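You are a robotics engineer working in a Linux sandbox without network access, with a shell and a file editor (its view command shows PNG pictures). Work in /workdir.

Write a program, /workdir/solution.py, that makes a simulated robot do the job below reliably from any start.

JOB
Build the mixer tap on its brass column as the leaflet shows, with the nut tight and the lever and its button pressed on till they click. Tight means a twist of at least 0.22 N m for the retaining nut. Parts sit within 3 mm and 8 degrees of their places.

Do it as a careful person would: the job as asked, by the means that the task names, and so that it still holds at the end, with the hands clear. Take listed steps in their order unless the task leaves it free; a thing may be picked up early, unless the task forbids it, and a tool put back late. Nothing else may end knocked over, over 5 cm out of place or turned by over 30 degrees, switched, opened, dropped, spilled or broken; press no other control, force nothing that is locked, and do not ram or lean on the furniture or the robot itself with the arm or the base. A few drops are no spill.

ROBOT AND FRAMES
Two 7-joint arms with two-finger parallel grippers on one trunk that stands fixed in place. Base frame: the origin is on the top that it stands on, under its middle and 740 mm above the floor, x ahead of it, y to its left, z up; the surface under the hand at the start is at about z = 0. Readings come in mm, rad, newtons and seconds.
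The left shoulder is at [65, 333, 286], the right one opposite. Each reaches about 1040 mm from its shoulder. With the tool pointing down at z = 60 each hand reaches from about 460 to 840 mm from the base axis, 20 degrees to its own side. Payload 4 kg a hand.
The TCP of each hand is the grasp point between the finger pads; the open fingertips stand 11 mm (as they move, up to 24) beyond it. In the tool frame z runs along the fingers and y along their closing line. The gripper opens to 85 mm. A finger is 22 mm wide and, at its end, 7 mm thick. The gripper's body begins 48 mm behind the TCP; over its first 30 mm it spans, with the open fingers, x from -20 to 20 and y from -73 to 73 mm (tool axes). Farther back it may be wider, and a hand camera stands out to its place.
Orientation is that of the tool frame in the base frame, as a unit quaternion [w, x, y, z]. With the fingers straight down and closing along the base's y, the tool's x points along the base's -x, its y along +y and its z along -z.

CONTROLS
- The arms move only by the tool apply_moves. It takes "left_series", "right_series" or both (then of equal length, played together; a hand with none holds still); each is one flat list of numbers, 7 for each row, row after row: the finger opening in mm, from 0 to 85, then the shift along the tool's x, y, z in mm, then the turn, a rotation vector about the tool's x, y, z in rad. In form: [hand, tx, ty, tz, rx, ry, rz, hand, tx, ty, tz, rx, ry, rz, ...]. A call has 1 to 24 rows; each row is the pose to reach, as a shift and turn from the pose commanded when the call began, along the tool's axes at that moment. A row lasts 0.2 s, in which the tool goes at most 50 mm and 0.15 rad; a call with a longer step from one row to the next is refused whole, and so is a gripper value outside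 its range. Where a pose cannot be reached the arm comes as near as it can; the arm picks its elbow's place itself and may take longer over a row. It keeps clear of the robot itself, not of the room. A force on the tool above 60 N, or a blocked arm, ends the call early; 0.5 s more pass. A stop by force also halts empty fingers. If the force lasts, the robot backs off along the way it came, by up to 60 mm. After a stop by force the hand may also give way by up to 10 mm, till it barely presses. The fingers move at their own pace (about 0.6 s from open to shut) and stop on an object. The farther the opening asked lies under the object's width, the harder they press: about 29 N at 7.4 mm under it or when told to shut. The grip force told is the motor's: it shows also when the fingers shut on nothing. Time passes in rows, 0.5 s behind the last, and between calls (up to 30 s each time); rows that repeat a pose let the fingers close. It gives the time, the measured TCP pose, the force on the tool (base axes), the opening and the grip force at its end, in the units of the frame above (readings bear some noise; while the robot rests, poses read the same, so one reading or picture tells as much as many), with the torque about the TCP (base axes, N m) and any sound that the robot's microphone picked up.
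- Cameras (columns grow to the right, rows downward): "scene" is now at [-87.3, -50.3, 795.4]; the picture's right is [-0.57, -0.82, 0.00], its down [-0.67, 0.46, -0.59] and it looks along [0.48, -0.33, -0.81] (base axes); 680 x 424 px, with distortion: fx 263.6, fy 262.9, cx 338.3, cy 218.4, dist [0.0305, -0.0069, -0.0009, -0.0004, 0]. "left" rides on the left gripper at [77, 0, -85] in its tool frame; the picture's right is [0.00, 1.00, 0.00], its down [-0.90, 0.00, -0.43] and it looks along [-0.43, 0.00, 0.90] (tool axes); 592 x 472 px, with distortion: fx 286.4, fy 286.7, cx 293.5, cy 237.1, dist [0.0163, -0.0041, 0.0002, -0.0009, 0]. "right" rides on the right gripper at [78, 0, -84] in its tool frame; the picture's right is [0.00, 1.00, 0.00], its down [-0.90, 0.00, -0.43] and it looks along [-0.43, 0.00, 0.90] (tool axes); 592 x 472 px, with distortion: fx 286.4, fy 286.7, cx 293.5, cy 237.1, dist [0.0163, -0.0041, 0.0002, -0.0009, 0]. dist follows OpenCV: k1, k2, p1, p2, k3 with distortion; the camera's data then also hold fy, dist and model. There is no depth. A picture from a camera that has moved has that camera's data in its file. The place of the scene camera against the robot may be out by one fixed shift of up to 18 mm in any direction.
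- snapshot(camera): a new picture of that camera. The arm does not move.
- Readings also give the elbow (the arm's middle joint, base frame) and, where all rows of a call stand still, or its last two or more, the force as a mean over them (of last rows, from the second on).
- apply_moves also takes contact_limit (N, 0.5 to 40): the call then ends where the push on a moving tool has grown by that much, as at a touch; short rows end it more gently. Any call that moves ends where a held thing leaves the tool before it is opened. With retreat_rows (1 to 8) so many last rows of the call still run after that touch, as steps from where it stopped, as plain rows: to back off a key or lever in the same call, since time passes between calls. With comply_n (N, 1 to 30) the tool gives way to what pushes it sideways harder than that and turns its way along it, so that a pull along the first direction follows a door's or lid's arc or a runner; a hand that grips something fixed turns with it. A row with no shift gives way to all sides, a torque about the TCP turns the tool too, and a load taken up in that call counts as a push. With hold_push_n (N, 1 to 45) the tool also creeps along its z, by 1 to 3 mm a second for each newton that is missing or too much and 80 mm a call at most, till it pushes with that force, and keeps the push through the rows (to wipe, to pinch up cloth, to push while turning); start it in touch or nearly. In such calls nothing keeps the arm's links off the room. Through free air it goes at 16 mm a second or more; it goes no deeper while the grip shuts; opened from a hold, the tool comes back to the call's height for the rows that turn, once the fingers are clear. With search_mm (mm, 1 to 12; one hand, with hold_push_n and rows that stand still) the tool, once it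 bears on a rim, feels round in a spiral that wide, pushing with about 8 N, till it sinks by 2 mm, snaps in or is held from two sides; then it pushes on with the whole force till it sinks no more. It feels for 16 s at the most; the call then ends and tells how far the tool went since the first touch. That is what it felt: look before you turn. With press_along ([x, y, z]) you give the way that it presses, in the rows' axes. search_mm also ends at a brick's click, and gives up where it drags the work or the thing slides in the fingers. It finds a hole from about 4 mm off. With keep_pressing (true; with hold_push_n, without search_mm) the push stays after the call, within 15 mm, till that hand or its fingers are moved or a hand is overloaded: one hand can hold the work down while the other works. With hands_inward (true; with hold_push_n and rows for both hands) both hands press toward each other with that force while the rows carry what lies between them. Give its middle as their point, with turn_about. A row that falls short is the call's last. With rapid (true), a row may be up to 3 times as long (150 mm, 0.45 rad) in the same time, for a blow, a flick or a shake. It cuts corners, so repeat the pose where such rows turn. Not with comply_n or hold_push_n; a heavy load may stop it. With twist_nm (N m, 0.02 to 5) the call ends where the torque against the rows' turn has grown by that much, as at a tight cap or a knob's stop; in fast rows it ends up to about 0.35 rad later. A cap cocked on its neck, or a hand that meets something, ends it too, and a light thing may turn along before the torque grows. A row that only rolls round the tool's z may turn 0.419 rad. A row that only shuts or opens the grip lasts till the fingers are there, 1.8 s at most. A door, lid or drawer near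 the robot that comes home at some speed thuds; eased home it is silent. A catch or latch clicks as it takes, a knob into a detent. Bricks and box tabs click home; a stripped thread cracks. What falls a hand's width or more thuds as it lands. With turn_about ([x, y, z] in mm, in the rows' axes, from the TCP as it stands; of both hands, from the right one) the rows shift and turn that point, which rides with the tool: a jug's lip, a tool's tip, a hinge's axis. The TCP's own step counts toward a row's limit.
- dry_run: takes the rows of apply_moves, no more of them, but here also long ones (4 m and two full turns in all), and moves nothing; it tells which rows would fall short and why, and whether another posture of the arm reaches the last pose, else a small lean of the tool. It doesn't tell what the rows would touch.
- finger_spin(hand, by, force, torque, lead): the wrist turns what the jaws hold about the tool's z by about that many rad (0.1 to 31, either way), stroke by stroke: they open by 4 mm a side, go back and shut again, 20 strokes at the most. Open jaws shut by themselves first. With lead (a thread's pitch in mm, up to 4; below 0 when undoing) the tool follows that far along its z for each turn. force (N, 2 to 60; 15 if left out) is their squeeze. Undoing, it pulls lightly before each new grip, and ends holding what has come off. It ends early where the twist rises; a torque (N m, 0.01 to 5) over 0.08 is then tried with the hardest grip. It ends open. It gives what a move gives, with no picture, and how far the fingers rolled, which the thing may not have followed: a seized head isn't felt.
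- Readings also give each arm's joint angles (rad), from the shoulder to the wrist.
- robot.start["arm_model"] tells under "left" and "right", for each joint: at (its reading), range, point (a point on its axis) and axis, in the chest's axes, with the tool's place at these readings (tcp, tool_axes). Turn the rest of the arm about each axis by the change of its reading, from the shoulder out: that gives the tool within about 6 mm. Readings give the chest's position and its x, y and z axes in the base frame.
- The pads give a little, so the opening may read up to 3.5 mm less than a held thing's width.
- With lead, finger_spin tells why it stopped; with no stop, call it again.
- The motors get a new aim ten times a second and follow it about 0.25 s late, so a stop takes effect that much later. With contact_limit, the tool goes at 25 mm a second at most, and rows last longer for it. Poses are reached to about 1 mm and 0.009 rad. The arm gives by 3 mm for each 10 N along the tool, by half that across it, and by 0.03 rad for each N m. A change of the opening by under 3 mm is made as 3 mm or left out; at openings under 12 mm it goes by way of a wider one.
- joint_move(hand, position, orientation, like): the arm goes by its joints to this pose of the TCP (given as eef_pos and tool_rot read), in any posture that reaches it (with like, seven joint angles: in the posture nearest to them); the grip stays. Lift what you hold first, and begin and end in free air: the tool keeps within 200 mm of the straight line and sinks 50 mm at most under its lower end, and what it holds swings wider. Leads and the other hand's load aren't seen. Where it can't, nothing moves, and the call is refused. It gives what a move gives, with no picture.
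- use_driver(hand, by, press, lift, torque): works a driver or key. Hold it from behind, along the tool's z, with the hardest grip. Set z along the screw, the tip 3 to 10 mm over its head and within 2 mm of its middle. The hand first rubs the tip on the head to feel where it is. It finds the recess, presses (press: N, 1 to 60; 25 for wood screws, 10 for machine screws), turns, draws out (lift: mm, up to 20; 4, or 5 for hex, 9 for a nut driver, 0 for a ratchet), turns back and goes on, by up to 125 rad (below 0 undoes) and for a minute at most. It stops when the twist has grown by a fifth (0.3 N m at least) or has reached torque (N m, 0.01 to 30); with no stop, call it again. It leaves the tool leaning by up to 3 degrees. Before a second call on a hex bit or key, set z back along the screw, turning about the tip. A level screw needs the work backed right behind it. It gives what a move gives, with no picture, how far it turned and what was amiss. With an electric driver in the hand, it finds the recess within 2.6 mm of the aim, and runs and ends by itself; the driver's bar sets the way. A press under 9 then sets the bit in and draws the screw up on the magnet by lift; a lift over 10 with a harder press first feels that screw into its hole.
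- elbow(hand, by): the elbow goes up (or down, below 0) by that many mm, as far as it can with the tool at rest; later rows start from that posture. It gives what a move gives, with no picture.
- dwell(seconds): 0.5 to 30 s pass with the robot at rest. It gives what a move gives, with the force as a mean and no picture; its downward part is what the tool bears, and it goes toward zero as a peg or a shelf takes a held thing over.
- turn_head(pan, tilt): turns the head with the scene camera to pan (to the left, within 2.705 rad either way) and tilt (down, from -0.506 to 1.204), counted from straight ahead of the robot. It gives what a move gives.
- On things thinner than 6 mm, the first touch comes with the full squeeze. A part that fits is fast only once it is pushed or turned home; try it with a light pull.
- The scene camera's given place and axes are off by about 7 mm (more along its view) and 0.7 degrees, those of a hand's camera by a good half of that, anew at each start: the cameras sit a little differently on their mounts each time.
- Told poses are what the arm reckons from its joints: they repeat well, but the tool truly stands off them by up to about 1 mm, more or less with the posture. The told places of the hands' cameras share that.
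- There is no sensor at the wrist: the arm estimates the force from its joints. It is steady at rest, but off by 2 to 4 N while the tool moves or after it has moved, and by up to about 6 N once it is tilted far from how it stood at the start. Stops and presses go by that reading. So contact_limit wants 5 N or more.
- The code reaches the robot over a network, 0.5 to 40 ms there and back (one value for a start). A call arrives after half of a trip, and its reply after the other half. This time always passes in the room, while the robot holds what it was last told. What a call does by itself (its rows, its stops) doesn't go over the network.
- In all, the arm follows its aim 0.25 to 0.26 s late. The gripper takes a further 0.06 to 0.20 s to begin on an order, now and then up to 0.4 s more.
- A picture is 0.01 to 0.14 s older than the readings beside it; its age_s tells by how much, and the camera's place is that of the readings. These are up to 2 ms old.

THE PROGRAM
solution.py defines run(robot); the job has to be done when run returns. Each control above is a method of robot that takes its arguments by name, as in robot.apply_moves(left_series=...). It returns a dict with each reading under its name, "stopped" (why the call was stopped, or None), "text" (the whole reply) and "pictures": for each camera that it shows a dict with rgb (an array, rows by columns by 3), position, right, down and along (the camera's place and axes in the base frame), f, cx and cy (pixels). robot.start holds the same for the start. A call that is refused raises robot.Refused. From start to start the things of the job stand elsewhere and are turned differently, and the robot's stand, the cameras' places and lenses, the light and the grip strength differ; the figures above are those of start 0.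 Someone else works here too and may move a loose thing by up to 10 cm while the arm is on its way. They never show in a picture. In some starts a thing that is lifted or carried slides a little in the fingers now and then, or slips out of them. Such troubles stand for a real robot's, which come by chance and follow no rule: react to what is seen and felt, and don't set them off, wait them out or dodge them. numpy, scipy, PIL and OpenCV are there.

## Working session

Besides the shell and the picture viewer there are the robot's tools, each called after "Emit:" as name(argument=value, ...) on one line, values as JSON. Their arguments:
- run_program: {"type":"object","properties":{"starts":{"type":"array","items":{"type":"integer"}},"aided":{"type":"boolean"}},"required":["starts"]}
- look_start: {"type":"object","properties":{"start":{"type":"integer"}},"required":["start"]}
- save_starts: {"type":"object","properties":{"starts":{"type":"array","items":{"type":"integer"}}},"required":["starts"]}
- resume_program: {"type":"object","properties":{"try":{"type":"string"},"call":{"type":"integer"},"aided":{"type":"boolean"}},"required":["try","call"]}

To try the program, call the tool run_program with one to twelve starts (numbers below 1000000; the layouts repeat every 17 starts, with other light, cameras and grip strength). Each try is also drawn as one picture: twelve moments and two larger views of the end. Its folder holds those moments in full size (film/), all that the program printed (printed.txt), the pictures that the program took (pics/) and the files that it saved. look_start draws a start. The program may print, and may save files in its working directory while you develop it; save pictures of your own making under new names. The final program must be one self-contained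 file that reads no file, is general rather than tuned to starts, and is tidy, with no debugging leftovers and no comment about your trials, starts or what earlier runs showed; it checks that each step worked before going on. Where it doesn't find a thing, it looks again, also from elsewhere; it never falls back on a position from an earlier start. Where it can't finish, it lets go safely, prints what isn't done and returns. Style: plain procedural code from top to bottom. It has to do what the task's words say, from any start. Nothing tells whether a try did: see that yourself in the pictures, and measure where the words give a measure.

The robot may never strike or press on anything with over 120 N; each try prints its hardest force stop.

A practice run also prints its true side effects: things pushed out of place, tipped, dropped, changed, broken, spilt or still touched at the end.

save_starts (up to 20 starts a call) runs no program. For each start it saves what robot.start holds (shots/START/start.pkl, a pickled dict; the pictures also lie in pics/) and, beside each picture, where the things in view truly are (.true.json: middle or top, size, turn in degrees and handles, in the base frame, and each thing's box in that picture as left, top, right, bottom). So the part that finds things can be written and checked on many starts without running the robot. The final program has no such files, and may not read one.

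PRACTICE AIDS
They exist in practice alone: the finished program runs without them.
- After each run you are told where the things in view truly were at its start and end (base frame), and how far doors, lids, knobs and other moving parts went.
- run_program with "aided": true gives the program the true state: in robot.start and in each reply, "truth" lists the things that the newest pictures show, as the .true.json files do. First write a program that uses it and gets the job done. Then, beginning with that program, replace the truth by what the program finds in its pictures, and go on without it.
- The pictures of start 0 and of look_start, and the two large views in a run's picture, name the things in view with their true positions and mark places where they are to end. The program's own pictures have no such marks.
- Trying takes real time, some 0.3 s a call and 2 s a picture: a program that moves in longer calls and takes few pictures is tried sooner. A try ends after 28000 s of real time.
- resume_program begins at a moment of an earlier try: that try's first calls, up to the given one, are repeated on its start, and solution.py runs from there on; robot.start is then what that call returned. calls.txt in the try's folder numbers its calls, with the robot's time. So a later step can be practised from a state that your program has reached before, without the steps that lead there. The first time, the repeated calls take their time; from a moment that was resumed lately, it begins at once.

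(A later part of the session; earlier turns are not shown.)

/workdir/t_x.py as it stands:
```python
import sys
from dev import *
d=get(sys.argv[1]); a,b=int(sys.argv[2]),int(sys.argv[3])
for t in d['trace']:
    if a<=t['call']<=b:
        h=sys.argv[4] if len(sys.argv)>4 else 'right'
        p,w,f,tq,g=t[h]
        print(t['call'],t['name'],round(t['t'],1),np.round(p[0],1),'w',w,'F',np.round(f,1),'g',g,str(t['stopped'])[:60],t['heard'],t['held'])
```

Emit:
run_program(starts=[1006,1019,2000,2001,2002,2003,2004,2005,2006,2007,2008,2009])

```text
start 1006: the program ran to its end; ended at 1029 s after 529 calls; force stops 0; side effects: none; picture: runs/041_start1006/film.png
truly, at the start (base frame, mm): foot ring middle [265.0, -87.0, 6.0], turned 16.0 degrees; glide ring middle [157.0, -336.0, 4.0], turned -108.0 degrees; swivel spout middle [426.0, -245.0, 32.0], turned -160.0 degrees; glide ring middle [225.0, -769.0, 4.0], turned -4.0 degrees; mixer cartridge middle [320.0, -630.0, 35.0], turned -37.0 degrees; limiter ring middle [262.0, -179.0, 5.0], turned 146.0 degrees; cover dome middle [213.0, -473.0, 22.0], turned -154.0 degrees; retaining nut middle [110.0, -738.0, 15.0], turned -173.0 degrees; tap lever middle [426.0, -729.0, 17.0], turned 42.0 degrees; cover button middle [173.0, -548.0, 8.0], turned -16.0 degrees; spout rest middle [410.0, -219.0, 23.0], turned -15.0 degrees; filter cartridge middle [285.0, 85.0, 48.0], turned 25.0 degrees; filter cartridge middle [355.0, 155.0, 48.0], turned 50.0 degrees; filter cartridge middle [255.0, 175.0, 48.0], turned 0.0 degrees
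truly, at the end (base frame, mm): foot ring middle [385.0, -486.0, 26.0], turned -95.0 degrees; glide ring middle [385.0, -485.0, 36.0], turned -109.0 degrees; swivel spout middle [311.0, -484.0, 78.0], turned -91.0 degrees; glide ring middle [384.0, -485.0, 87.0], turned 17.0 degrees; limiter ring middle [385.0, -485.0, 126.0], turned 78.0 degrees; cover dome middle [385.0, -486.0, 112.0], turned -84.0 degrees; tap lever middle [348.0, -485.0, 153.0], turned -90.0 degrees; cover button middle [385.0, -485.0, 166.0], turned 29.0 degrees; filter housing middle [395.0, 347.0, 93.0], turned -90.0 degrees; filter housing middle [395.0, 442.0, 93.0], turned -90.0 degrees; stained cartridge middle [395.0, 347.0, 82.0], turned -10.0 degrees; filter base middle [395.0, 415.0, 85.0], turned -90.0 degrees; filter cartridge middle [355.0, 155.0, 48.0], turned 50.0 degrees; spout rest middle [410.0, -219.0, 23.0], turned -15.0 degrees; filter cartridge middle [255.0, 175.0, 48.0], turned 0.0 degrees; leaflet middle [624.0, -487.0, 133.0], turned -91.0 degrees
Trying again, since that ring is not the foot ring. | Trying again, since that ring is not the foot ring. | Trying again, since the right arm was stopped on its way: stopped in r | The tap is built.

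start 1019: the program ran to its end; ended at 766 s after 400 calls; force stops 0; side effects: none; picture: runs/041_start1019/film.png
truly, at the start (base frame, mm): foot ring middle [192.0, 22.0, 6.0], turned -68.0 degrees; glide ring middle [283.0, 143.0, 4.0], turned 138.0 degrees; swivel spout middle [271.0, 356.0, 28.0], turned 36.0 degrees; glide ring middle [209.0, -134.0, 4.0], turned -163.0 degrees; mixer cartridge middle [184.0, -416.0, 35.0], turned -22.0 degrees; limiter ring middle [108.0, 224.0, 5.0], turned 101.0 degrees; cover dome middle [181.0, -254.0, 22.0], turned 172.0 degrees; retaining nut middle [359.0, -276.0, 15.0], turned 85.0 degrees; tap lever middle [409.0, -388.0, 17.0], turned -128.0 degrees; cover button middle [291.0, -171.0, 8.0], turned -61.0 degrees; leaflet middle [623.0, -39.0, 133.0], turned -90.0 degrees; spout rest middle [395.0, 238.0, 23.0], turned 0.0 degrees
truly, at the end (base frame, mm): foot ring middle [385.0, -35.0, 26.0], turned -89.0 degrees; glide ring middle [385.0, -35.0, 36.0], turned 115.0 degrees; swivel spout middle [311.0, -34.0, 78.0], turned -90.0 degrees; glide ring middle [385.0, -34.0, 87.0], turned -50.0 degrees; limiter ring middle [386.0, -35.0, 126.0], turned -145.0 degrees; cover dome middle [386.0, -36.0, 112.0], turned -120.0 degrees; tap lever middle [349.0, -35.0, 153.0], turned -89.0 degrees; cover button middle [385.0, -35.0, 166.0], turned -60.0 degrees; spout rest middle [395.0, 238.0, 23.0], turned 0.0 degrees; filter cartridge middle [285.0, 535.0, 48.0], turned 25.0 degrees; filter cartridge middle [355.0, 605.0, 48.0], turned 50.0 degrees; filter cartridge middle [255.0, 625.0, 48.0], turned 0.0 degrees; leaflet middle [623.0, -39.0, 133.0], turned -90.0 degrees
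Trying again, since that ring is not the foot ring. | Trying again, since that ring is not the foot ring. | The tap is built.

start 2000: the program ran to its end; ended at 1056 s after 563 calls; force stops 0; side effects: none; picture: runs/041_start2000/film.png
truly, at the start (base frame, mm): foot ring middle [40.0, 201.0, 6.0], turned 50.0 degrees; glide ring middle [223.0, 342.0, 4.0], turned -113.0 degrees; swivel spout middle [256.0, 472.0, 28.0], turned 119.0 degrees; glide ring middle [106.0, 5.0, 4.0], turned 67.0 degrees; mixer cartridge middle [284.0, 222.0, 35.0], turned 72.0 degrees; cover dome middle [298.0, -397.0, 22.0], turned -87.0 degrees; retaining nut middle [275.0, 13.0, 15.0], turned 58.0 degrees; tap lever middle [401.0, -132.0, 17.0], turned 151.0 degrees; cover button middle [309.0, -195.0, 8.0], turned 25.0 degrees; spout rest middle [395.0, 337.0, 23.0], turned 0.0 degrees; leaflet middle [599.0, 145.0, 133.0], turned -86.0 degrees
truly, at the end (base frame, mm): foot ring middle [385.0, 65.0, 26.0], turned 30.0 degrees; glide ring middle [386.0, 66.0, 87.0], turned 157.0 degrees; swivel spout middle [311.0, 65.0, 78.0], turned -90.0 degrees; glide ring middle [385.0, 65.0, 36.0], turned 22.0 degrees; mixer cartridge middle [384.0, 65.0, 117.0], turned -90.0 degrees; limiter ring middle [385.0, 65.0, 126.0], turned 14.0 degrees; cover dome middle [385.0, 64.0, 112.0], turned -21.0 degrees; retaining nut middle [385.0, 65.0, 106.0], turned 176.0 degrees; tap lever middle [349.0, 66.0, 153.0], turned -91.0 degrees; cover button middle [386.0, 65.0, 166.0], turned 46.0 degrees; spout rest middle [395.0, 337.0, 23.0], turned 0.0 degrees; leaflet middle [599.0, 145.0, 133.0], turned -86.0 degrees; filter cartridge middle [285.0, 635.0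, 48.0], turned 25.0 degrees
Trying again, since that ring is not the foot ring. | Trying again, since that ring is not the foot ring. | Looking from elsewhere, since the right arm was stopped on its way: st | The tap is built.

start 2001: the program ran to its end; ended at 766 s after 408 calls; force stops 0; side effects: none; picture: runs/041_start2001/film.png
truly, at the start (base frame, mm): foot ring middle [256.0, 257.0, 6.0], turned -141.0 degrees; glide ring middle [215.0, 409.0, 4.0], turned 38.0 degrees; swivel spout middle [237.0, 32.0, 28.0], turned -51.0 degrees; glide ring middle [176.0, -172.0, 4.0], turned 1.0 degrees; mixer cartridge middle [422.0, -273.0, 35.0], turned -109.0 degrees; limiter ring middle [146.0, 199.0, 5.0], turned 63.0 degrees; cover dome middle [378.0, -183.0, 22.0], turned 155.0 degrees; retaining nut middle [309.0, -475.0, 15.0], turned -6.0 degrees; tap lever middle [315.0, -301.0, 17.0], turned 29.0 degrees; cover button middle [142.0, -256.0, 8.0], turned -163.0 degrees; leaflet middle [608.0, -65.0, 133.0], turned -88.0 degrees; spout rest middle [395.0, 237.0, 23.0], turned 0.0 degrees
truly, at the end (base frame, mm): foot ring middle [385.0, -35.0, 26.0], turned -161.0 degrees; glide ring middle [385.0, -35.0, 87.0], turned 61.0 degrees; swivel spout middle [311.0, -35.0, 78.0], turned -90.0 degrees; glide ring middle [385.0, -35.0, 36.0], turned 0.0 degrees; limiter ring middle [385.0, -35.0, 126.0], turned -5.0 degrees; cover dome middle [385.0, -36.0, 112.0], turned 132.0 degrees; tap lever middle [348.0, -35.0, 153.0], turned -90.0 degrees; cover button middle [385.0, -35.0, 166.0], turned -117.0 degrees; spout rest middle [395.0, 237.0, 23.0], turned 0.0 degrees; filter cartridge middle [285.0, 535.0, 48.0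], turned 25.0 degrees; filter cartridge middle [355.0, 605.0, 48.0], turned 50.0 degrees; leaflet middle [608.0, -65.0, 133.0], turned -88.0 degrees; filter cartridge middle [255.0, 625.0, 48.0], turned 0.0 degrees
Trying again, since that ring is not the foot ring. | Trying again, since that ring is not the foot ring. | Trying again, since a finger met something beside the foot ring. | The tap is built.

start 2002: the program ran to its end; ended at 933 s after 498 calls; force stops 0; side effects: none; picture: runs/041_start2002/film.png
truly, at the start (base frame, mm): foot ring middle [239.0, -397.0, 6.0], turned -170.0 degrees; glide ring middle [280.0, 29.0, 4.0], turned 129.0 degrees; swivel spout middle [235.0, -156.0, 28.0], turned -87.0 degrees; glide ring middle [265.0, -487.0, 4.0], turned -180.0 degrees; mixer cartridge middle [309.0, -303.0, 35.0], turned -43.0 degrees; limiter ring middle [240.0, -269.0, 5.0], turned 11.0 degrees; cover dome middle [449.0, -644.0, 22.0], turned 122.0 degrees; tap lever middle [481.0, -417.0, 17.0], turned -3.0 degrees; cover button middle [275.0, -584.0, 8.0], turned 53.0 degrees; leaflet middle [628.0, -430.0, 133.0], turned -89.0 degrees; spout rest middle [395.0, -162.0, 23.0], turned 0.0 degrees; filter cartridge middle [285.0, 135.0, 48.0], turned 25.0 degrees; filter cartridge middle [355.0, 205.0, 48.0], turned 50.0 degrees
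truly, at the end (base frame, mm): foot ring middle [385.0, -434.0, 26.0], turned -101.0 degrees; glide ring middle [385.0, -435.0, 87.0], turned 17.0 degrees; swivel spout middle [311.0, -435.0, 78.0], turned -90.0 degrees; glide ring middle [385.0, -435.0, 36.0], turned -156.0 degrees; mixer cartridge middle [383.0, -434.0, 117.0], turned -90.0 degrees; cover dome middle [384.0, -436.0, 112.0], turned 146.0 degrees; tap lever middle [348.0, -435.0, 153.0], turned -88.0 degrees; cover button middle [385.0, -434.0, 166.0], turned 76.0 degrees; filter housing middle [395.0, 397.0, 93.0], turned -90.0 degrees; stained cartridge middle [395.0, 397.0, 82.0], turned -10.0 degrees; filter housing middle [395.0, 492.0, 93.0], turned -90.0 degrees; stained cartridge middle [395.0, 492.0, 82.0], turned -10.0 degrees; filter cartridge middle [355.0, 205.0, 48.0], turned 50.0 degrees; filter cartridge middle [255.0, 225.0, 48.0], turned 0.0 degrees; filter housing middle [395.0, 587.0, 93.0], turned -90.0 degrees; filter base middle [395.0, 465.0, 85.0], turned -90.0 degrees
Trying again, since that ring is not the foot ring. | Trying again, since that ring is not the foot ring. | Trying again, since the right arm was stopped on its way: stopped in r | The tap is built.

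start 2003: the program ran to its end; ended at 743 s after 389 calls; force stops 0; side effects: none; picture: runs/041_start2003/film.png
truly, at the start (base frame, mm): foot ring middle [154.0, -558.0, 6.0], turned -124.0 degrees; glide ring middle [161.0, -251.0, 4.0], turned 88.0 degrees; swivel spout middle [330.0, -172.0, 32.0], turned 32.0 degrees; mixer cartridge middle [321.0, -427.0, 35.0], turned 99.0 degrees; limiter ring middle [236.0, -524.0, 5.0], turned -4.0 degrees; cover dome middle [189.0, -732.0, 22.0], turned 156.0 degrees; retaining nut middle [304.0, -776.0, 15.0], turned 7.0 degrees; tap lever middle [445.0, -780.0, 17.0], turned 3.0 degrees; cover button middle [300.0, -695.0, 8.0], turned 60.0 degrees; filter cartridge middle [285.0, 35.0, 48.0], turned 25.0 degrees; filter cartridge middle [355.0, 105.0, 48.0], turned 50.0 degrees; spout rest middle [377.0, -276.0, 23.0], turned -27.0 degrees; filter cartridge middle [255.0, 125.0, 48.0], turned 0.0 degrees
truly, at the end (base frame, mm): foot ring middle [385.0, -535.0, 26.0], turned -57.0 degrees; glide ring middle [386.0, -535.0, 87.0], turned 21.0 degrees; swivel spout middle [312.0, -536.0, 78.0], turned -89.0 degrees; glide ring middle [386.0, -535.0, 36.0], turned -67.0 degrees; mixer cartridge middle [383.0, -535.0, 117.0], turned -90.0 degrees; limiter ring middle [385.0, -535.0, 126.0], turned 18.0 degrees; cover dome middle [386.0, -535.0, 112.0], turned -160.0 degrees; tap lever middle [348.0, -535.0, 153.0], turned -90.0 degrees; cover button middle [385.0, -535.0, 167.0], turned 83.0 degrees; filter housing middle [395.0, 297.0, 93.0], turned -90.0 degrees; filter housing middle [395.0, 392.0, 93.0], turned -90.0 degrees; stained cartridge middle [395.0, 297.0, 82.0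], turned -10.0 degrees; stained cartridge middle [395.0, 392.0, 82.0], turned -10.0 degrees; filter base middle [395.0, 365.0, 85.0], turned -90.0 degrees; spout rest middle [377.0, -276.0, 23.0], turned -27.0 degrees; filter cartridge middle [355.0, 105.0, 48.0], turned 50.0 degrees
Trying again, since that ring is not the foot ring. | Trying again, since that ring is not the foot ring. | The tap is built.

start 2004: the program ran to its end; ended at 753 s after 405 calls; force stops 0; side effects: none; picture: runs/041_start2004/film.png
truly, at the start (base frame, mm): foot ring middle [214.0, -435.0, 6.0], turned -168.0 degrees; glide ring middle [140.0, -175.0, 4.0], turned -19.0 degrees; swivel spout middle [358.0, 13.0, 28.0], turned -1.0 degrees; glide ring middle [222.0, -593.0, 4.0], turned 35.0 degrees; mixer cartridge middle [221.0, -704.0, 35.0], turned 121.0 degrees; limiter ring middle [263.0, -221.0, 5.0], turned -86.0 degrees; cover dome middle [419.0, -604.0, 22.0], turned 12.0 degrees; retaining nut middle [336.0, -548.0, 15.0], turned 160.0 degrees; tap lever middle [287.0, -334.0, 17.0], turned 106.0 degrees; cover button middle [319.0, -801.0, 8.0], turned 44.0 degrees; spout rest middle [417.0, -100.0, 23.0], turned 10.0 degrees; filter cartridge middle [285.0, 185.0, 48.0], turned 25.0 degrees
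truly, at the end (base frame, mm): foot ring middle [385.0, -385.0, 26.0], turned -118.0 degrees; glide ring middle [385.0, -385.0, 87.0], turned -50.0 degrees; swivel spout middle [311.0, -385.0, 78.0], turned -90.0 degrees; glide ring middle [385.0, -385.0, 36.0], turned 80.0 degrees; limiter ring middle [385.0, -386.0, 126.0], turned -128.0 degrees; cover dome middle [385.0, -384.0, 112.0], turned 35.0 degrees; tap lever middle [348.0, -385.0, 153.0], turned -90.0 degrees; cover button middle [385.0, -385.0, 167.0], turned 88.0 degrees; filter housing middle [395.0, 447.0, 93.0], turned -90.0 degrees; stained cartridge middle [395.0, 447.0, 82.0], turned -10.0 degrees; filter cartridge middle [355.0, 255.0, 48.0], turned 50.0 degrees; filter housing middle [395.0, 542.0, 93.0], turned -90.0 degrees; filter cartridge middle [255.0, 275.0, 48.0], turned 0.0 degrees; stained cartridge middle [395.0, 542.0, 82.0], turned -10.0 degrees; filter cartridge middle [285.0, 185.0, 48.0], turned 25.0 degrees; leaflet middle [615.0, -430.0, 133.0], turned -91.0 degrees
Trying again, since that ring is not the foot ring. | Trying again, since that ring is not the foot ring. | Trying again, since the fingers did not close on the glide ring as the | The tap is built.

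start 2005: the program ran to its end; ended at 776 s after 414 calls; force stops 0; side effects: none; picture: runs/041_start2005/film.png
truly, at the start (base frame, mm): foot ring middle [192.0, 22.0, 6.0], turned -68.0 degrees; glide ring middle [283.0, 143.0, 4.0], turned 138.0 degrees; swivel spout middle [271.0, 356.0, 28.0], turned 36.0 degrees; glide ring middle [209.0, -134.0, 4.0], turned -163.0 degrees; mixer cartridge middle [183.0, -416.0, 35.0], turned -22.0 degrees; limiter ring middle [109.0, 224.0, 5.0], turned 101.0 degrees; cover dome middle [181.0, -255.0, 22.0], turned 172.0 degrees; retaining nut middle [359.0, -276.0, 15.0], turned 85.0 degrees; tap lever middle [409.0, -389.0, 17.0], turned -128.0 degrees; cover button middle [291.0, -171.0, 8.0], turned -61.0 degrees; leaflet middle [623.0, -39.0, 133.0], turned -90.0 degrees; spout rest middle [395.0, 237.0, 23.0], turned 0.0 degrees
truly, at the end (base frame, mm): foot ring middle [385.0, -35.0, 26.0], turned -93.0 degrees; glide ring middle [386.0, -35.0, 36.0], turned 101.0 degrees; swivel spout middle [311.0, -35.0, 78.0], turned -90.0 degrees; glide ring middle [385.0, -35.0, 87.0], turned 107.0 degrees; limiter ring middle [385.0, -35.0, 126.0], turned 56.0 degrees; cover dome middle [385.0, -36.0, 112.0], turned -121.0 degrees; tap lever middle [348.0, -35.0, 153.0], turned -90.0 degrees; cover button middle [384.0, -35.0, 166.0], turned -64.0 degrees; spout rest middle [395.0, 237.0, 23.0], turned 0.0 degrees; filter cartridge middle [285.0, 535.0, 48.0], turned 25.0 degrees; filter cartridge middle [355.0, 605.0, 48.0], turned 50.0 degrees; filter cartridge middle [255.0, 625.0, 48.0], turned 0.0 degrees; leaflet middle [623.0, -39.0, 133.0], turned -90.0 degrees
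Trying again, since that ring is not the foot ring. | Trying again, since that ring is not the foot ring. | Trying again, since a finger met something beside the glide ring. | The tap is built.

start 2006: the program ran to its end; ended at 824 s after 427 calls; force stops 0; side effects: none; picture: runs/041_start2006/film.png
truly, at the start (base frame, mm): foot ring middle [283.0, -115.0, 6.0], turned 139.0 degrees; glide ring middle [156.0, -399.0, 4.0], turned -130.0 degrees; swivel spout middle [353.0, -198.0, 25.0], turned 74.0 degrees; glide ring middle [253.0, -441.0, 4.0], turned -71.0 degrees; mixer cartridge middle [533.0, -773.0, 35.0], turned 7.0 degrees; limiter ring middle [493.0, -98.0, 5.0], turned 160.0 degrees; cover dome middle [291.0, -746.0, 22.0], turned -31.0 degrees; retaining nut middle [325.0, -609.0, 15.0], turned 25.0 degrees; tap lever middle [282.0, -306.0, 17.0], turned -179.0 degrees; cover button middle [386.0, -538.0, 8.0], turned 96.0 degrees; spout rest middle [382.0, -153.0, 23.0], turned 4.0 degrees; leaflet middle [619.0, -385.0, 133.0], turned -90.0 degrees; filter cartridge middle [285.0, 185.0, 48.0], turned 25.0 degrees
truly, at the end (base frame, mm): foot ring middle [385.0, -385.0, 26.0], turned 165.0 degrees; glide ring middle [385.0, -385.0, 87.0], turned -40.0 degrees; swivel spout middle [311.0, -386.0, 78.0], turned -90.0 degrees; glide ring middle [385.0, -385.0, 36.0], turned -6.0 degrees; limiter ring middle [386.0, -385.0, 126.0], turned 116.0 degrees; cover dome middle [386.0, -385.0, 112.0], turned 14.0 degrees; tap lever middle [348.0, -384.0, 153.0], turned -91.0 degrees; cover button middle [385.0, -385.0, 166.0], turned 164.0 degrees; filter housing middle [395.0, 447.0, 93.0], turned -90.0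 degrees; stained cartridge middle [395.0, 447.0, 82.0], turned -10.0 degrees; filter cartridge middle [355.0, 255.0, 48.0], turned 50.0 degrees; filter housing middle [395.0, 542.0, 93.0], turned -90.0 degrees; filter cartridge middle [255.0, 275.0, 48.0], turned 0.0 degrees; stained cartridge middle [395.0, 542.0, 82.0], turned -10.0 degrees; filter cartridge middle [285.0, 185.0, 48.0], turned 25.0 degrees; leaflet middle [619.0, -385.0, 133.0], turned -90.0 degrees
Trying again, since the lever is no longer where it was. | The tap is built.

start 2007: the program ran to its end; ended at 761 s after 418 calls; force stops 0; side effects: none; picture: runs/041_start2007/film.png
truly, at the start (base frame, mm): foot ring middle [173.0, 206.0, 6.0], turned -77.0 degrees; glide ring middle [183.0, 355.0, 4.0], turned 84.0 degrees; swivel spout middle [163.0, 144.0, 28.0], turned 63.0 degrees; glide ring middle [373.0, -121.0, 4.0], turned -27.0 degrees; mixer cartridge middle [255.0, -192.0, 35.0], turned 142.0 degrees; limiter ring middle [-25.0, 363.0, 5.0], turned -24.0 degrees; cover dome middle [137.0, 20.0, 22.0], turned -13.0 degrees; retaining nut middle [258.0, 2.0, 15.0], turned 153.0 degrees; tap lever middle [215.0, -97.0, 17.0], turned -110.0 degrees; cover button middle [393.0, 4.0, 8.0], turned 38.0 degrees; leaflet middle [562.0, 103.0, 133.0], turned -92.0 degrees; spout rest middle [345.0, 387.0, 23.0], turned 0.0 degrees
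truly, at the end (base frame, mm): foot ring middle [335.0, 115.0, 26.0], turned -106.0 degrees; glide ring middle [335.0, 115.0, 87.0], turned 62.0 degrees; swivel spout middle [261.0, 115.0, 78.0], turned -90.0 degrees; glide ring middle [335.0, 115.0, 36.0], turned 43.0 degrees; cover dome middle [336.0, 115.0, 112.0], turned -12.0 degrees; tap lever middle [299.0, 115.0, 153.0], turned -90.0 degrees; cover button middle [335.0, 115.0, 167.0], turned 60.0 degrees; spout rest middle [345.0, 387.0, 23.0], turned 0.0 degrees; leaflet middle [562.0, 103.0, 133.0], turned -92.0 degrees
Trying again, since that ring is not the foot ring. | Trying again, since the fingers did not close on the limiter ring as t | The tap is built.

start 2008: the program ran to its end; ended at 762 s after 395 calls; force stops 0; side effects: none; picture: runs/041_start2008/film.png
truly, at the start (base frame, mm): foot ring middle [175.0, -144.0, 6.0], turned 112.0 degrees; glide ring middle [150.0, 23.0, 4.0], turned -18.0 degrees; swivel spout middle [308.0, 196.0, 28.0], turned 128.0 degrees; mixer cartridge middle [263.0, -313.0, 35.0], turned -83.0 degrees; limiter ring middle [472.0, 109.0, 5.0], turned 159.0 degrees; cover dome middle [429.0, -305.0, 22.0], turned -177.0 degrees; retaining nut middle [342.0, -320.0, 15.0], turned 29.0 degrees; tap lever middle [451.0, -425.0, 17.0], turned -47.0 degrees; cover button middle [248.0, -480.0, 8.0], turned -28.0 degrees; leaflet middle [624.0, -113.0, 133.0], turned -90.0 degrees
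truly, at the end (base frame, mm): foot ring middle [385.0, -135.0, 26.0], turned 88.0 degrees; glide ring middle [385.0, -134.0, 87.0], turned -88.0 degrees; swivel spout middle [311.0, -135.0, 78.0], turned -90.0 degrees; glide ring middle [386.0, -135.0, 36.0], turned -22.0 degrees; mixer cartridge middle [383.0, -135.0, 117.0], turned -90.0 degrees; limiter ring middle [385.0, -135.0, 126.0], turned 136.0 degrees; cover dome middle [385.0, -136.0, 112.0], turned -87.0 degrees; retaining nut middle [385.0, -135.0, 106.0], turned -34.0 degrees; tap lever middle [348.0, -135.0, 153.0], turned -90.0 degrees; cover button middle [385.0, -135.0, 166.0], turned 39.0 degrees; filter cartridge middle [285.0, 435.0, 48.0], turned 25.0 degrees; filter cartridge middle [355.0, 505.0, 48.0], turned 50.0 degrees; spout rest middle [321.0, 167.0, 23.0], turned 4.0 degrees; filter cartridge middle [255.0, 525.0, 48.0], turned 0.0 degrees; leaflet middle [624.0, -113.0, 133.0], turned -90.0 degrees; filter housing middle [395.0, 697.0, 93.0], turned -90.0 degrees
Trying again, since that ring is not the foot ring. | Trying again, since that ring is not the foot ring. | Trying again, since a finger met something beside the spout. | The tap is built.

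start 2009: the program ran to its end; ended at 733 s after 395 calls; force stops 0; side effects: none; picture: runs/041_start2009/film.png
truly, at the start (base frame, mm): foot ring middle [265.0, -87.0, 6.0], turned 16.0 degrees; glide ring middle [157.0, -336.0, 4.0], turned -108.0 degrees; swivel spout middle [426.0, -245.0, 32.0], turned -160.0 degrees; glide ring middle [226.0, -769.0, 4.0], turned -4.0 degrees; mixer cartridge middle [321.0, -630.0, 35.0], turned -37.0 degrees; limiter ring middle [262.0, -179.0, 5.0], turned 146.0 degrees; cover dome middle [213.0, -473.0, 22.0], turned -154.0 degrees; retaining nut middle [110.0, -738.0, 15.0], turned -173.0 degrees; tap lever middle [427.0, -729.0, 17.0], turned 42.0 degrees; cover button middle [174.0, -548.0, 8.0], turned -16.0 degrees; filter cartridge middle [285.0, 85.0, 48.0], turned 25.0 degrees; spout rest middle [410.0, -219.0, 23.0], turned -15.0 degrees; filter cartridge middle [355.0, 155.0, 48.0], turned 50.0 degrees
truly, at the end (base frame, mm): foot ring middle [385.0, -485.0, 26.0], turned -50.0 degrees; glide ring middle [385.0, -486.0, 87.0], turned -131.0 degrees; swivel spout middle [311.0, -484.0, 78.0], turned -91.0 degrees; glide ring middle [385.0, -485.0, 36.0], turned 65.0 degrees; limiter ring middle [385.0, -485.0, 126.0], turned 78.0 degrees; cover dome middle [385.0, -485.0, 112.0], turned -140.0 degrees; tap lever middle [348.0, -486.0, 153.0], turned -90.0 degrees; cover button middle [385.0, -485.0, 167.0], turned 28.0 degrees; filter housing middle [395.0, 347.0, 93.0], turned -90.0 degrees; stained cartridge middle [395.0, 347.0, 82.0], turned -10.0 degrees; filter base middle [395.0, 415.0, 85.0], turned -90.0 degrees; filter cartridge middle [355.0, 155.0, 48.0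], turned 50.0 degrees; spout rest middle [410.0, -219.0, 23.0], turned -15.0 degrees; filter cartridge middle [255.0, 175.0, 48.0], turned 0.0 degrees; leaflet middle [624.0, -486.0, 133.0], turned -91.0 degrees; filter cartridge middle [285.0, 85.0, 48.0], turned 25.0 degrees
Trying again, since that ring is not the foot ring. | Trying again, since that ring is not the foot ring. | The tap is built.
```

```bash
cd /workdir; for s in 1006 2000 2001 2002 2004 2005 2007 2008; do echo "#### $s"; grep -nE -B4 -A7 "STOP|Trying again, since [^t]|Trying again, since the|Looking" runs/041_start$s/log.txt | grep -v "it sank" | cut -c1-150 | head -70; done
```

```text
#### 1006
37- inspect spout [ 453. -329.   12.] ['0.25 [ 455. -322.]']
38- plan right True 10.3 tilt 0.03 [57.  0. 43.]
39- hover [-1.2  0.   0. ] 0.65
40- shut 21.3
41:  STOP 195 apply_moves stopped in row 6 (right hand): the held thing left the tool; the commanded pose is now the measured one
42:Trying again, since the right arm was stopped on its way: stopped in row 6 (right hand): the held thing left the tool; the commanded pose is now th
43- known [(0.43, array([ 453., -328.])), (0.43, array([ 452., -316.])), (0.38, array([ 456., -319.])), (0.28, array([ 135., -633.])), (0.28, array([ 
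44- study spout [ 429. -252.   36.] 52
45- standing spout [ 453. -318.    3.] 0.52
46- plan right True 9.4 tilt 0.11 [59.  0. 43.]
47- hover [-0.1 -0.1  1.1] 0.67
48- shut 21.3
49-  hub [-0.4 -4.6] [ 5.2 -3.4] 0.6
#### 2000
35- hover [0.3 0.2 0. ] 0.9
36- shut 51.5
37-untwist left [-0.7  0.1 -0.8  1.7  0.1  1.4 -0.1]
38- room []
39:  STOP 254 apply_moves stopped in row 5 (right hand): the arm was blocked (upper arm on something outside); the commanded pose is now the measu
40:Looking from elsewhere, since the right arm was stopped on its way: stopped in row 5 (right hand): the arm was blocked (upper arm on something outs
41-untwist right [-1.1  0.4 -1.5  1.7  0.4  1.4 -0.4]
42- inspect spout [188. 434.  12.] ['0.70 [186. 433.]']
43- plan left True 5.4 tilt 0.39 [57.  4. 42.]
44- hover [-0.2 -1.5 -1.7] 0.71
45- shut 20.7
46-  hub [ 0.  -3.3] [1.7 0.4] 0.53
47-  hub [ 0.1 -0.4] [-0.1 -0.1] 0.51
--
93- plan right True 1.3 tilt 0.0 [-0.  0. 28.]
94- hover [0.3 0.4 0. ] 0.85
95- shut 42.0
96- lowered True 11.8
99- felt 0.5
100- touch 0.4 0
101-  HEARD 518 snap
102- pressed -1.0 1
103-== button call 519 t 989.2 q3 1.033
104- study button [ 309. -194.    7.] 94
#### 2001
17- inspect foot ring [258. 257.   0.] ['0.44 [257. 257.]']
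18- plan left True 3.6 tilt 0.2 [ 0. -1. 23.]
19- hover [-0.2  0.1  0. ] 0.66
20- footness [1.4 2.8 6.3 4.8] 7.4
21:Trying again, since a finger met something beside the foot ring.
22- inspect foot ring [257. 257.   0.] ['0.50 [257. 257.]']
23- plan left True 4.0 tilt 0.3 [-0. -1. 23.]
24- hover [-0.1  0.2  0. ] 0.84
25- footness [1.4 2.2 6.2 3.4] 7.4
26- shut 57.6
27- lowered False 0.3
28-== glide ring call 156 t 243.0 q3 0.639
--
83- plan right True 2.2 tilt 0.1 [ 1. -0. 29.]
84- hover [-0.4  0.6  0. ] 0.83
85- shut 42.0
86- lowered True 12.6
89- felt 0.2
90- touch -0.1 0
91-  HEARD 367 snap
92- pressed -1.4 1
93-== button call 368 t 699.8 q3 0.731
94- inspect button [ 143. -257.   -0.] ['0.93 [ 142. -256.]']
#### 2002
29- inspect spout [ 316. -151.    6.] ['0.43 [ 315. -152.]']
30- plan right True 2.4 tilt 0.2 [57. -2. 43.]
31- hover [0.8 0.6 1. ] 0.73
32- shut 20.8
33:  STOP 138 apply_moves stopped in row 5 (right hand): the held thing left the tool; the commanded pose is now the measured one
34-  HEARD 138 thud
35:Trying again, since the right arm was stopped on its way: stopped in row 5 (right hand): the held thing left the tool; the commanded pose is now th
36- known [(0.43, array([ 316., -333.])), (0.43, array([ 316., -335.])), (0.38, array([ 316., -335.])), (0.34, array([ 315., -338.])), (0.29, array([ 
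37- study spout [ 263. -269.   23.] 42
38- standing spout [ 317. -338.   27.] 0.4
39- plan right False 4.6 tilt 0.28 [57. 10. 36.]
40- hover [-2.1 -0.7 -4. ] 0.51
41- shut 19.9
42- study spout [190. -93.  32.] 47
#### 2004
49- plan right True 3.2 tilt 0.3 [ 1.  1. 23.]
50- hover [1.1 0.3 0. ] 0.92
51- footness [-3.5 -3.2 -1.6 -3.3] -7.6
52- shut 0.0
53:Trying again, since the fingers did not close on the glide ring as they should.
54- inspect glide ring [ 139. -174.   -0.] ['0.96 [ 199. -133.]']
55- inspect glide ring [ 199. -133.    0.] ['0.99 [ 199. -133.]']
56- plan right True 1.7 tilt 0.2 [ 1.  0. 23.]
57- hover [1.6 0.3 0. ] 0.98
58- footness [-5.1 -1.6 -1.8 -2.4] -7.4
59- shut 56.3
60- lowered True 0.7
#### 2005
24- inspect glide ring [283. 143.   0.] ['0.98 [283. 143.]']
25- plan left True 1.5 tilt 0.0 [-0.  0. 21.]
26- hover [ 0.4 -0.7  0. ] 0.88
27- footness [-2.  -4.2 -1.4 -2. ] -7.4
28:Trying again, since a finger met something beside the glide ring.
29- inspect glide ring [283. 143.   0.] ['0.96 [295. 192.]']
30- inspect glide ring [295. 192.   0.] ['0.99 [295. 193.]']
31- plan left True 0.8 tilt 0.0 [-0.  0. 21.]
32- hover [0.1 0.1 0. ] 0.97
33- footness [-1.5 -4.2 -1.2 -1.9] -6.5
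34- shut 56.9
35- lowered False 0.2
#### 2007
57- inspect limiter ring [-26. 367.   0.] ['0.89 [-26. 363.]']
58- plan left True 16.6 tilt 0.8 [ 0. 12. 25.]
59- hover [ 0.  -0.6  0. ] 0.82
60- shut 0.0
61:Trying again, since the fingers did not close on the limiter ring as they should.
62- inspect limiter ring [-26. 363.   0.] ['0.84 [-87. 410.]']
63- inspect limiter ring [-87. 410.   0.] ['0.99 [-86. 410.]']
64- plan left True 16.8 tilt 0.8 [ 6. 11. 25.]
65- hover [-0.6 -0.2  0. ] 0.84
66- shut 32.9
67- lowered True 0.0
68-== dome call 316 t 596.4 q3 0.845
#### 2008
32- room []
33- inspect spout [245. 144.  11.] ['0.66 [244. 148.]']
34- plan left True 15.9 tilt 0.23 [101.   0.  59.]
35- hover [ 1.  -0.6 -0.7] 0.49
36:Trying again, since a finger met something beside the spout.
37- inspect spout [244. 148.   8.] ['0.67 [245. 147.]']
38- plan left True 16.1 tilt 0.03 [57.  0. 43.]
39- hover [-1.8 -2.  -4.2] 0.71
40- shut 21.3
41-  hub [-0.2  0.8] [-0.5  3.8] 0.47
42-  hub [0.8 4.2] [-4.3 -0.5] 0.36
43-  lag -0.3
```

```bash
cd /workdir; export OMP_NUM_THREADS=1; sed -n 1,45p runs/041_start2000/log.txt | cut -c1-200; python t_x.py 41_2000 240 266; sed -n 240,262p runs/041_start2000/calls.txt | cut -c1-400; grep -l "blocked" runs/0[2-4]*/log.txt
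```

```text
plate 3.0 [397.5  57.5  20. ]
cal left 7 [385.  65.   0.] 0.98 [-4.4  2.5  3.2]
untwist left [ 0.9  0.   1.   1.8 -0.   1.4  0.1]
cal right 7 [384.8  65.3   0. ] 0.98 [ 2.4 -1.   2.1]
== foot ring call 110 t 165.6 q3 1.169
 inspect foot ring [106.   4.   0.] ['0.45 [105.   5.]']
 plan left True 1.3 tilt 0.1 [ 0.  0. 22.]
 hover [ 2.6 -0.3  0. ] 0.59
 footness [-2.8 -3.9 -2.8 -2.2] -8.0
Trying again, since that ring is not the foot ring.
 inspect foot ring [224. 343.   0.] ['0.47 [223. 342.]']
 plan left True 5.5 tilt 0.4 [ 1.  1. 24.]
 hover [ 2.2  3.3 -0. ] 0.65
 footness [-2.9 -3.9 -1.7 -5. ] -7.7
Trying again, since that ring is not the foot ring.
untwist left [-1.   0.2 -1.1  1.7  0.2  1.4 -0.2]
 inspect foot ring [ 40. 201.   0.] ['0.86 [ 40. 202.]']
 plan left True 5.7 tilt 0.5 [ 2. -3. 24.]
 hover [ 0.4 -0.1  0. ] 0.89
 footness [1.2 2.4 1.6 2.4] 6.8
 shut 57.1
 lowered False 0.1
== glide ring call 156 t 241.9 q3 1.124
 inspect glide ring [106.   5.   0.] ['0.97 [106.   5.]']
 plan left True 2.3 tilt 0.1 [ 0.  0. 22.]
 hover [ 0.2 -0.1  0. ] 0.95
 footness [-1.8 -3.2 -1.6 -1.5] -6.9
 shut 56.0
 lowered False -0.7
== spout call 179 t 279.3 q3 1.04
 room [(0.88, 'nut', array([275.,  13.,   0.])), (0.81, 'nut', array([274.,  13.,   0.]))]
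 inspect nut [275.  13.   0.] ['0.90 [275.  13.]']
 inspect nut [275.  13.   0.] ['0.88 [275.  13.]']
 plan right True 1.5 tilt 0.0 [-0.  0. 28.]
 hover [0.3 0.2 0. ] 0.9
 shut 51.5
untwist left [-0.7  0.1 -0.8  1.7  0.1  1.4 -0.1]
 room []
  STOP 254 apply_moves stopped in row 5 (right hand): the arm was blocked (upper arm on something outside); the commanded pose is now the measu
Looking from elsewhere, since the right arm was stopped on its way: stopped in row 5 (right hand): the arm was blocked (upper arm on something outside); the commanded pose is now the measured one.
untwist right [-1.1  0.4 -1.5  1.7  0.4  1.4 -0.4]
 inspect spout [188. 434.  12.] ['0.70 [186. 433.]']
 plan left True 5.4 tilt 0.39 [57.  4. 42.]
 hover [-0.2 -1.5 -1.7] 0.71
 shut 20.7
240 apply_moves 395.1 [270.2  34.8 319.9] w 84.8 F [ 1.9  1.2 -0.8] g 0.0 None None None
243 apply_moves 399.6 [ 403.2 -219.5  325.3] w 84.8 F [-0.9  3.1 -0.3] g 0.0 None None None
244 apply_moves 402.1 [ 388.6 -330.3  331.1] w 84.8 F [ 0.   2.5 -1.3] g 0.0 None None None
246 apply_moves 405.5 [268.4  34.4 321. ] w 84.8 F [-0.1 -0.4  0.5] g 0.0 None None None
249 apply_moves 410.0 [146.7 154.7 319.8] w 84.8 F [ 0.   2.9 -0.4] g 0.0 None None None
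250 apply_moves 413.0 [132.4  83.6 319.6] w 84.8 F [-2.2  1.6 -0.6] g 0.0 None None None
253 apply_moves 429.4 [ 348.6 -163.7  323.5] w 84.8 F [0.4 2.  0.2] g 0.1 None None None
254 apply_moves 430.9 [ 365.5 -217.6  327. ] w 84.8 F [-1.   2.1  0. ] g 0.1 stopped in row 5 (right hand): the arm was blocked (upper ar None None
256 apply_moves 433.5 [ 390.2 -329.8  330.1] w 84.8 F [1.  2.  0.2] g 0.1 None None None
257 joint_move 438.1 [ 390.1 -330.   329.8] w 84.8 F [ 1.3  1.2 -0.4] g 0.0 None None None
259 apply_moves 442.6 [ 390.1 -330.   329.7] w 84.8 F [ 1.4  1.4 -0.4] g 0.1 None None None
260 apply_moves 443.5 [ 390.1 -330.   329.8] w 84.8 F [ 1.3  1.2 -0.4] g 0.2 None None None
263 apply_moves 449.0 [ 390.1 -330.   329.7] w 84.8 F [ 1.3  1.2 -0.3] g 0.1 None None None
265 apply_moves 453.1 [ 390.1 -330.   329.8] w 84.8 F [ 1.5  1.3 -0.3] g 0.1 None None None
266 apply_moves 454.1 [ 390.1 -330.   329.7] w 84.8 F [ 1.4  1.4 -0.4] g 0.0 None None None
240 395.1 s apply_moves
241 395.1 s snapshot
242 395.1 s dry_run
243 399.6 s apply_moves
244 402.1 s apply_moves
245 402.2 s dry_run
246 405.5 s apply_moves
247 405.5 s snapshot
248 405.5 s dry_run
249 410.0 s apply_moves
250 413.0 s apply_moves
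251 413.0 s snapshot
252 424.9 s dry_run
253 429.4 s apply_moves
254 430.9 s apply_moves
255 431.0 s dry_run
256 433.5 s apply_moves
257 438.1 s joint_move
258 438.1 s dry_run
259 442.6 s apply_moves
260 443.5 s apply_moves
261 443.5 s snapshot
262 444.9 s dry_run
runs/036_start210/log.txt
runs/038_start209/log.txt
runs/041_start2000/log.txt
```

View /workdir/runs/041_start2000/film.png

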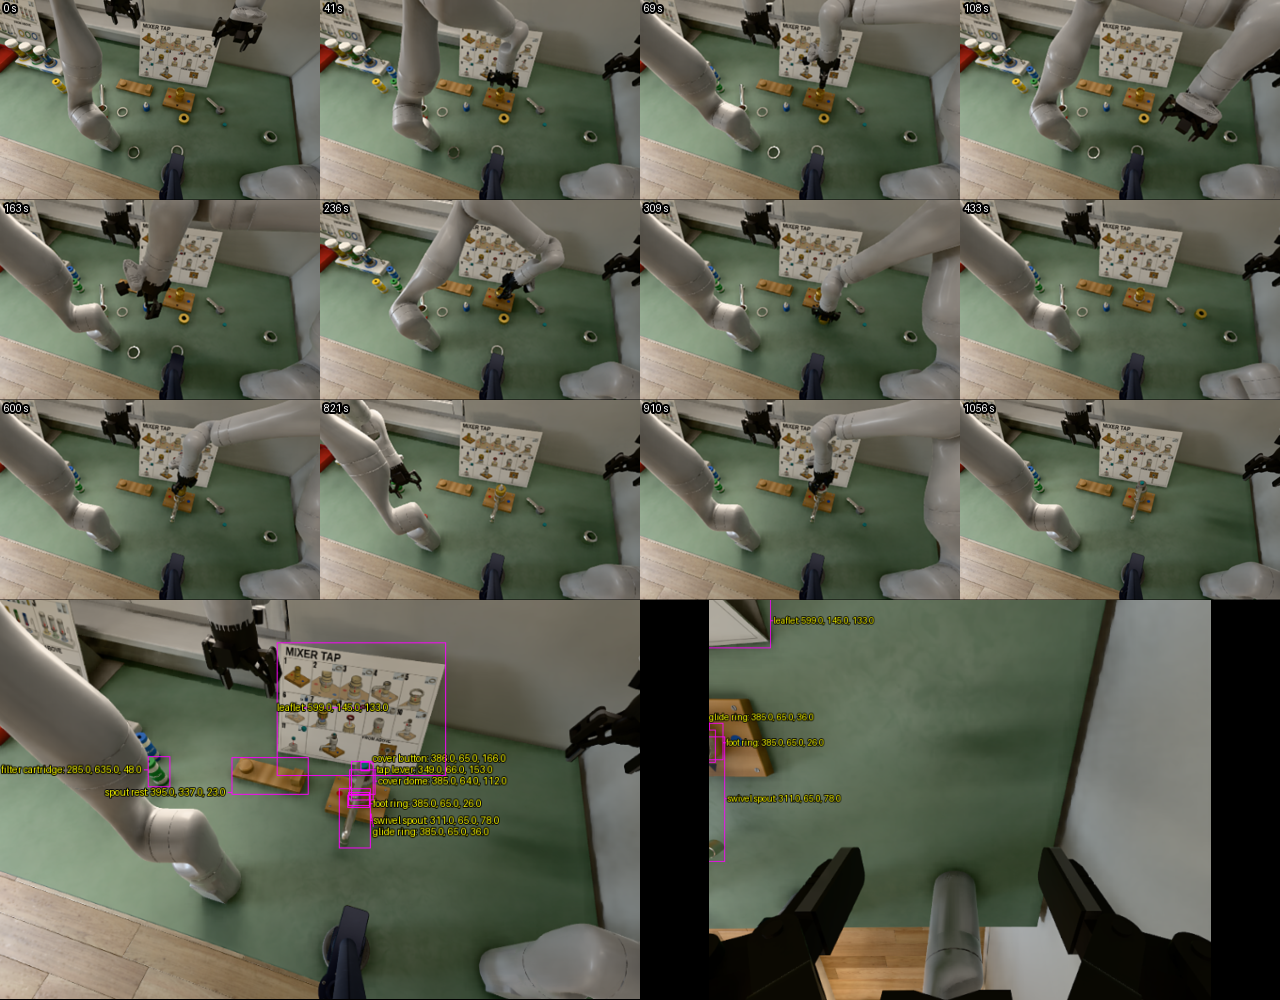

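```bash
cd /workdir; grep -B6 -A3 blocked runs/036_start210/log.txt runs/038_start209/log.txt | cut -c1-190; head -3 runs/036_start210/log.txt runs/038_start209/log.txt; cat src/z_lib.py | head -30; cat mk.sh
```

```text
runs/036_start210/log.txt- shut 58.8
runs/036_start210/log.txt-  T hold [-1.  -0.1 -0.1] tilt 0 1 
runs/036_start210/log.txt-  HEARD 230 thud
runs/036_start210/log.txt-DROP dome 2 (array([45., 62., 22.]), 0, [0.0, 43.0])
runs/036_start210/log.txt- inspect limiter ring [135. 417.   0.] []
runs/036_start210/log.txt-untwist left [-0.8  0.1 -0.9  1.7  0.1  1.4 -0.1]
runs/036_start210/log.txt:  STOP 282 apply_moves stopped in row 3 (right hand): the arm was blocked; the commanded pose is now the measured one
runs/036_start210/log.txt:Looking from elsewhere, since the right arm was stopped on its way: stopped in row 3 (right hand): the arm was blocked; the commanded pose is now the measured one.
runs/036_start210/log.txt:  STOP 284 apply_moves stopped in row 3 (right hand): the arm was blocked (upper arm on something outside); the commanded pose is now the measu
runs/036_start210/log.txt:Looking from elsewhere, since the right arm was stopped on its way: stopped in row 3 (right hand): the arm was blocked (upper arm on something outside); the command
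runs/036_start210/log.txt:  STOP 286 apply_moves stopped in row 4 (right hand): the arm was blocked (upper arm on something outside); the commanded pose is now the measu
runs/036_start210/log.txt:Looking from elsewhere, since the right arm was stopped on its way: stopped in row 4 (right hand): the arm was blocked (upper arm on something outside); the command
runs/036_start210/log.txt:  STOP 288 apply_moves stopped in row 4 (right hand): the arm was blocked (upper arm on something outside); the commanded pose is now the measu
runs/036_start210/log.txt:Looking from elsewhere, since the right arm was stopped on its way: stopped in row 4 (right hand): the arm was blocked (upper arm on something outside); the command
runs/036_start210/log.txt-untwist right [-1.2  0.4 -1.5  1.7  0.4  1.4 -0.4]
runs/036_start210/log.txt- inspect limiter ring [135. 417.   0.] []
runs/036_start210/log.txt- inspect limiter ring [135. 417.  -0.] []
--
runs/038_start209/log.txt-POSE glide ring 92 true 0 [(0.84, 1), (0.84, 179), (0.28, 84)] [1.1 0.1 1.1]
runs/038_start209/log.txt-== cartridge 431
runs/038_start209/log.txt- inspect cartridge [ 370. -652.    0.] ['0.54 [ 370. -652.]']
runs/038_start209/log.txt-POSE cartridge 107 true 0 [(0.88, 0), (0.42, 88), (0.24, 179)] [-1.4  1.4  0.1]
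runs/038_start209/log.txt- turn cost 12.4 1132
runs/038_start209/log.txt- turn right from 0.0 to 1.57 leans 0.69 0.88 [ 215. -559.   18.]
runs/038_start209/log.txt:  STOP 451 apply_moves stopped in row 20 (right hand): the arm was blocked (hand on something outside); the commanded pose is now the measured 
runs/038_start209/log.txt:TROUBLE cartridge the right arm was stopped on its way: stopped in row 20 (right hand): the arm was blocked (hand on something outside); the commanded pose is now t
runs/038_start209/log.txt-== limiter ring 484
runs/038_start209/log.txt- inspect limiter ring [ 142. -202.    0.] ['0.97 [ 142. -202.]']
runs/038_start209/log.txt-joint move right [  69. -172.  139.]
==> runs/036_start210/log.txt <==
plate 3.0 [387.5  62.5  20. ]
cal left 7 [385.6  64.4   0. ] 0.96 [1.  3.1 2.3]
untwist left [ 1.1  0.1  1.2  1.8 -0.1  1.4  0.1]

==> runs/038_start209/log.txt <==
plate 3.0 [ 380.  -437.5   20. ]
cal right 7 [ 385.8 -435.2    0. ] 0.95 [1.4 2.5 4.5]
== nut 67


import pickle,time,resource
LOG=[]; CALLS=[0]; TRACE=[]; OUT=open('log.txt','w'); SUM=[]
RENAME={'spout':'swivel spout','cartridge':'mixer cartridge','nut':'retaining nut','dome':'cover dome','lever':'tap lever','button':'cover button'}
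def dbg(*a): OUT.write(' '.join(map(str,a))+'\n'); OUT.flush()
_print=print
def print(*a): dbg(*a); SUM.append(' '.join(map(str,a))[:70])
def note(v): v['tag']=''; v['truth']=state.get('snap truth') or state['reply'].get('truth'); v['call']=CALLS[0]; LOG.append(v)
def tag(*a):
    LOG[-1]['tag']=' '.join(a[::-1])
    if state['held']: LOG[-1]['held']=dict(state['held'])
def true_held():
    h=state['held']; ts=[t for t in state['reply'].get('truth') or [] if t['name']==RENAME.get(h['name'],h['name'])]
    if not ts: return None
    tool=pose(h['hand']); t=min(ts,key=lambda t:np.linalg.norm(t['centre']-tool[0]))
    return tool[1].T@(t['centre']-tool[0]),t
def trace(name,r):
    CALLS[0]+=1
    if r.get('stopped') and name!='finger_spin' and 'changed by as much' not in r['stopped']: dbg('  STOP',CALLS[0],name,r['stopped'][:120])
    if r.get('heard'): dbg('  HEARD',CALLS[0],r['heard'])
    if name=='snapshot': state['snap truth']=r.get('truth')
    if 't' not in r: return
    h=state.get('held')
    TRACE.append(dict(call=CALLS[0],name=name,t=r['t'],stopped=r.get('stopped'),heard=r.get('heard'),held=h and (h['hand'],h['name']),truth=h and r.get('truth'),
        **{k:(pose(k),r[k+'_width'],r[k+'_contact_force'],r[k+'_torque'],r[k+'_grip_force']) for k in HANDS}))
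    for k in HANDS: state['q3']=max(state.get('q3',0),abs(r[k+'_joint angles'][2]))
    x=h and true_held()
    if x and state['opening'][h['hand']]==0:
        if 'c0' not in h: h['c0']=h['c1']=x[0]
#!/bin/bash
# usage: mk.sh main [layout]
cd /workdir
cat src/[a-s]_*.py src/$1.py > solution.py
if [ -n "$2" ]; then python3 - <<P
import pickle,glob
R=sorted(glob.glob('/workdir/runs/00[89]_*/data.pkl'),key=lambda f:int(f.split('start')[1].split('/')[0]))
t=pickle.load(open(R[$2],'rb'))['truth']
s=open('solution.py').read().replace('__TRUE__',repr(t)); open('solution.py','w').write(s)
P
fi
python3 -c "import ast;ast.parse(open('/workdir/solution.py').read())"
```

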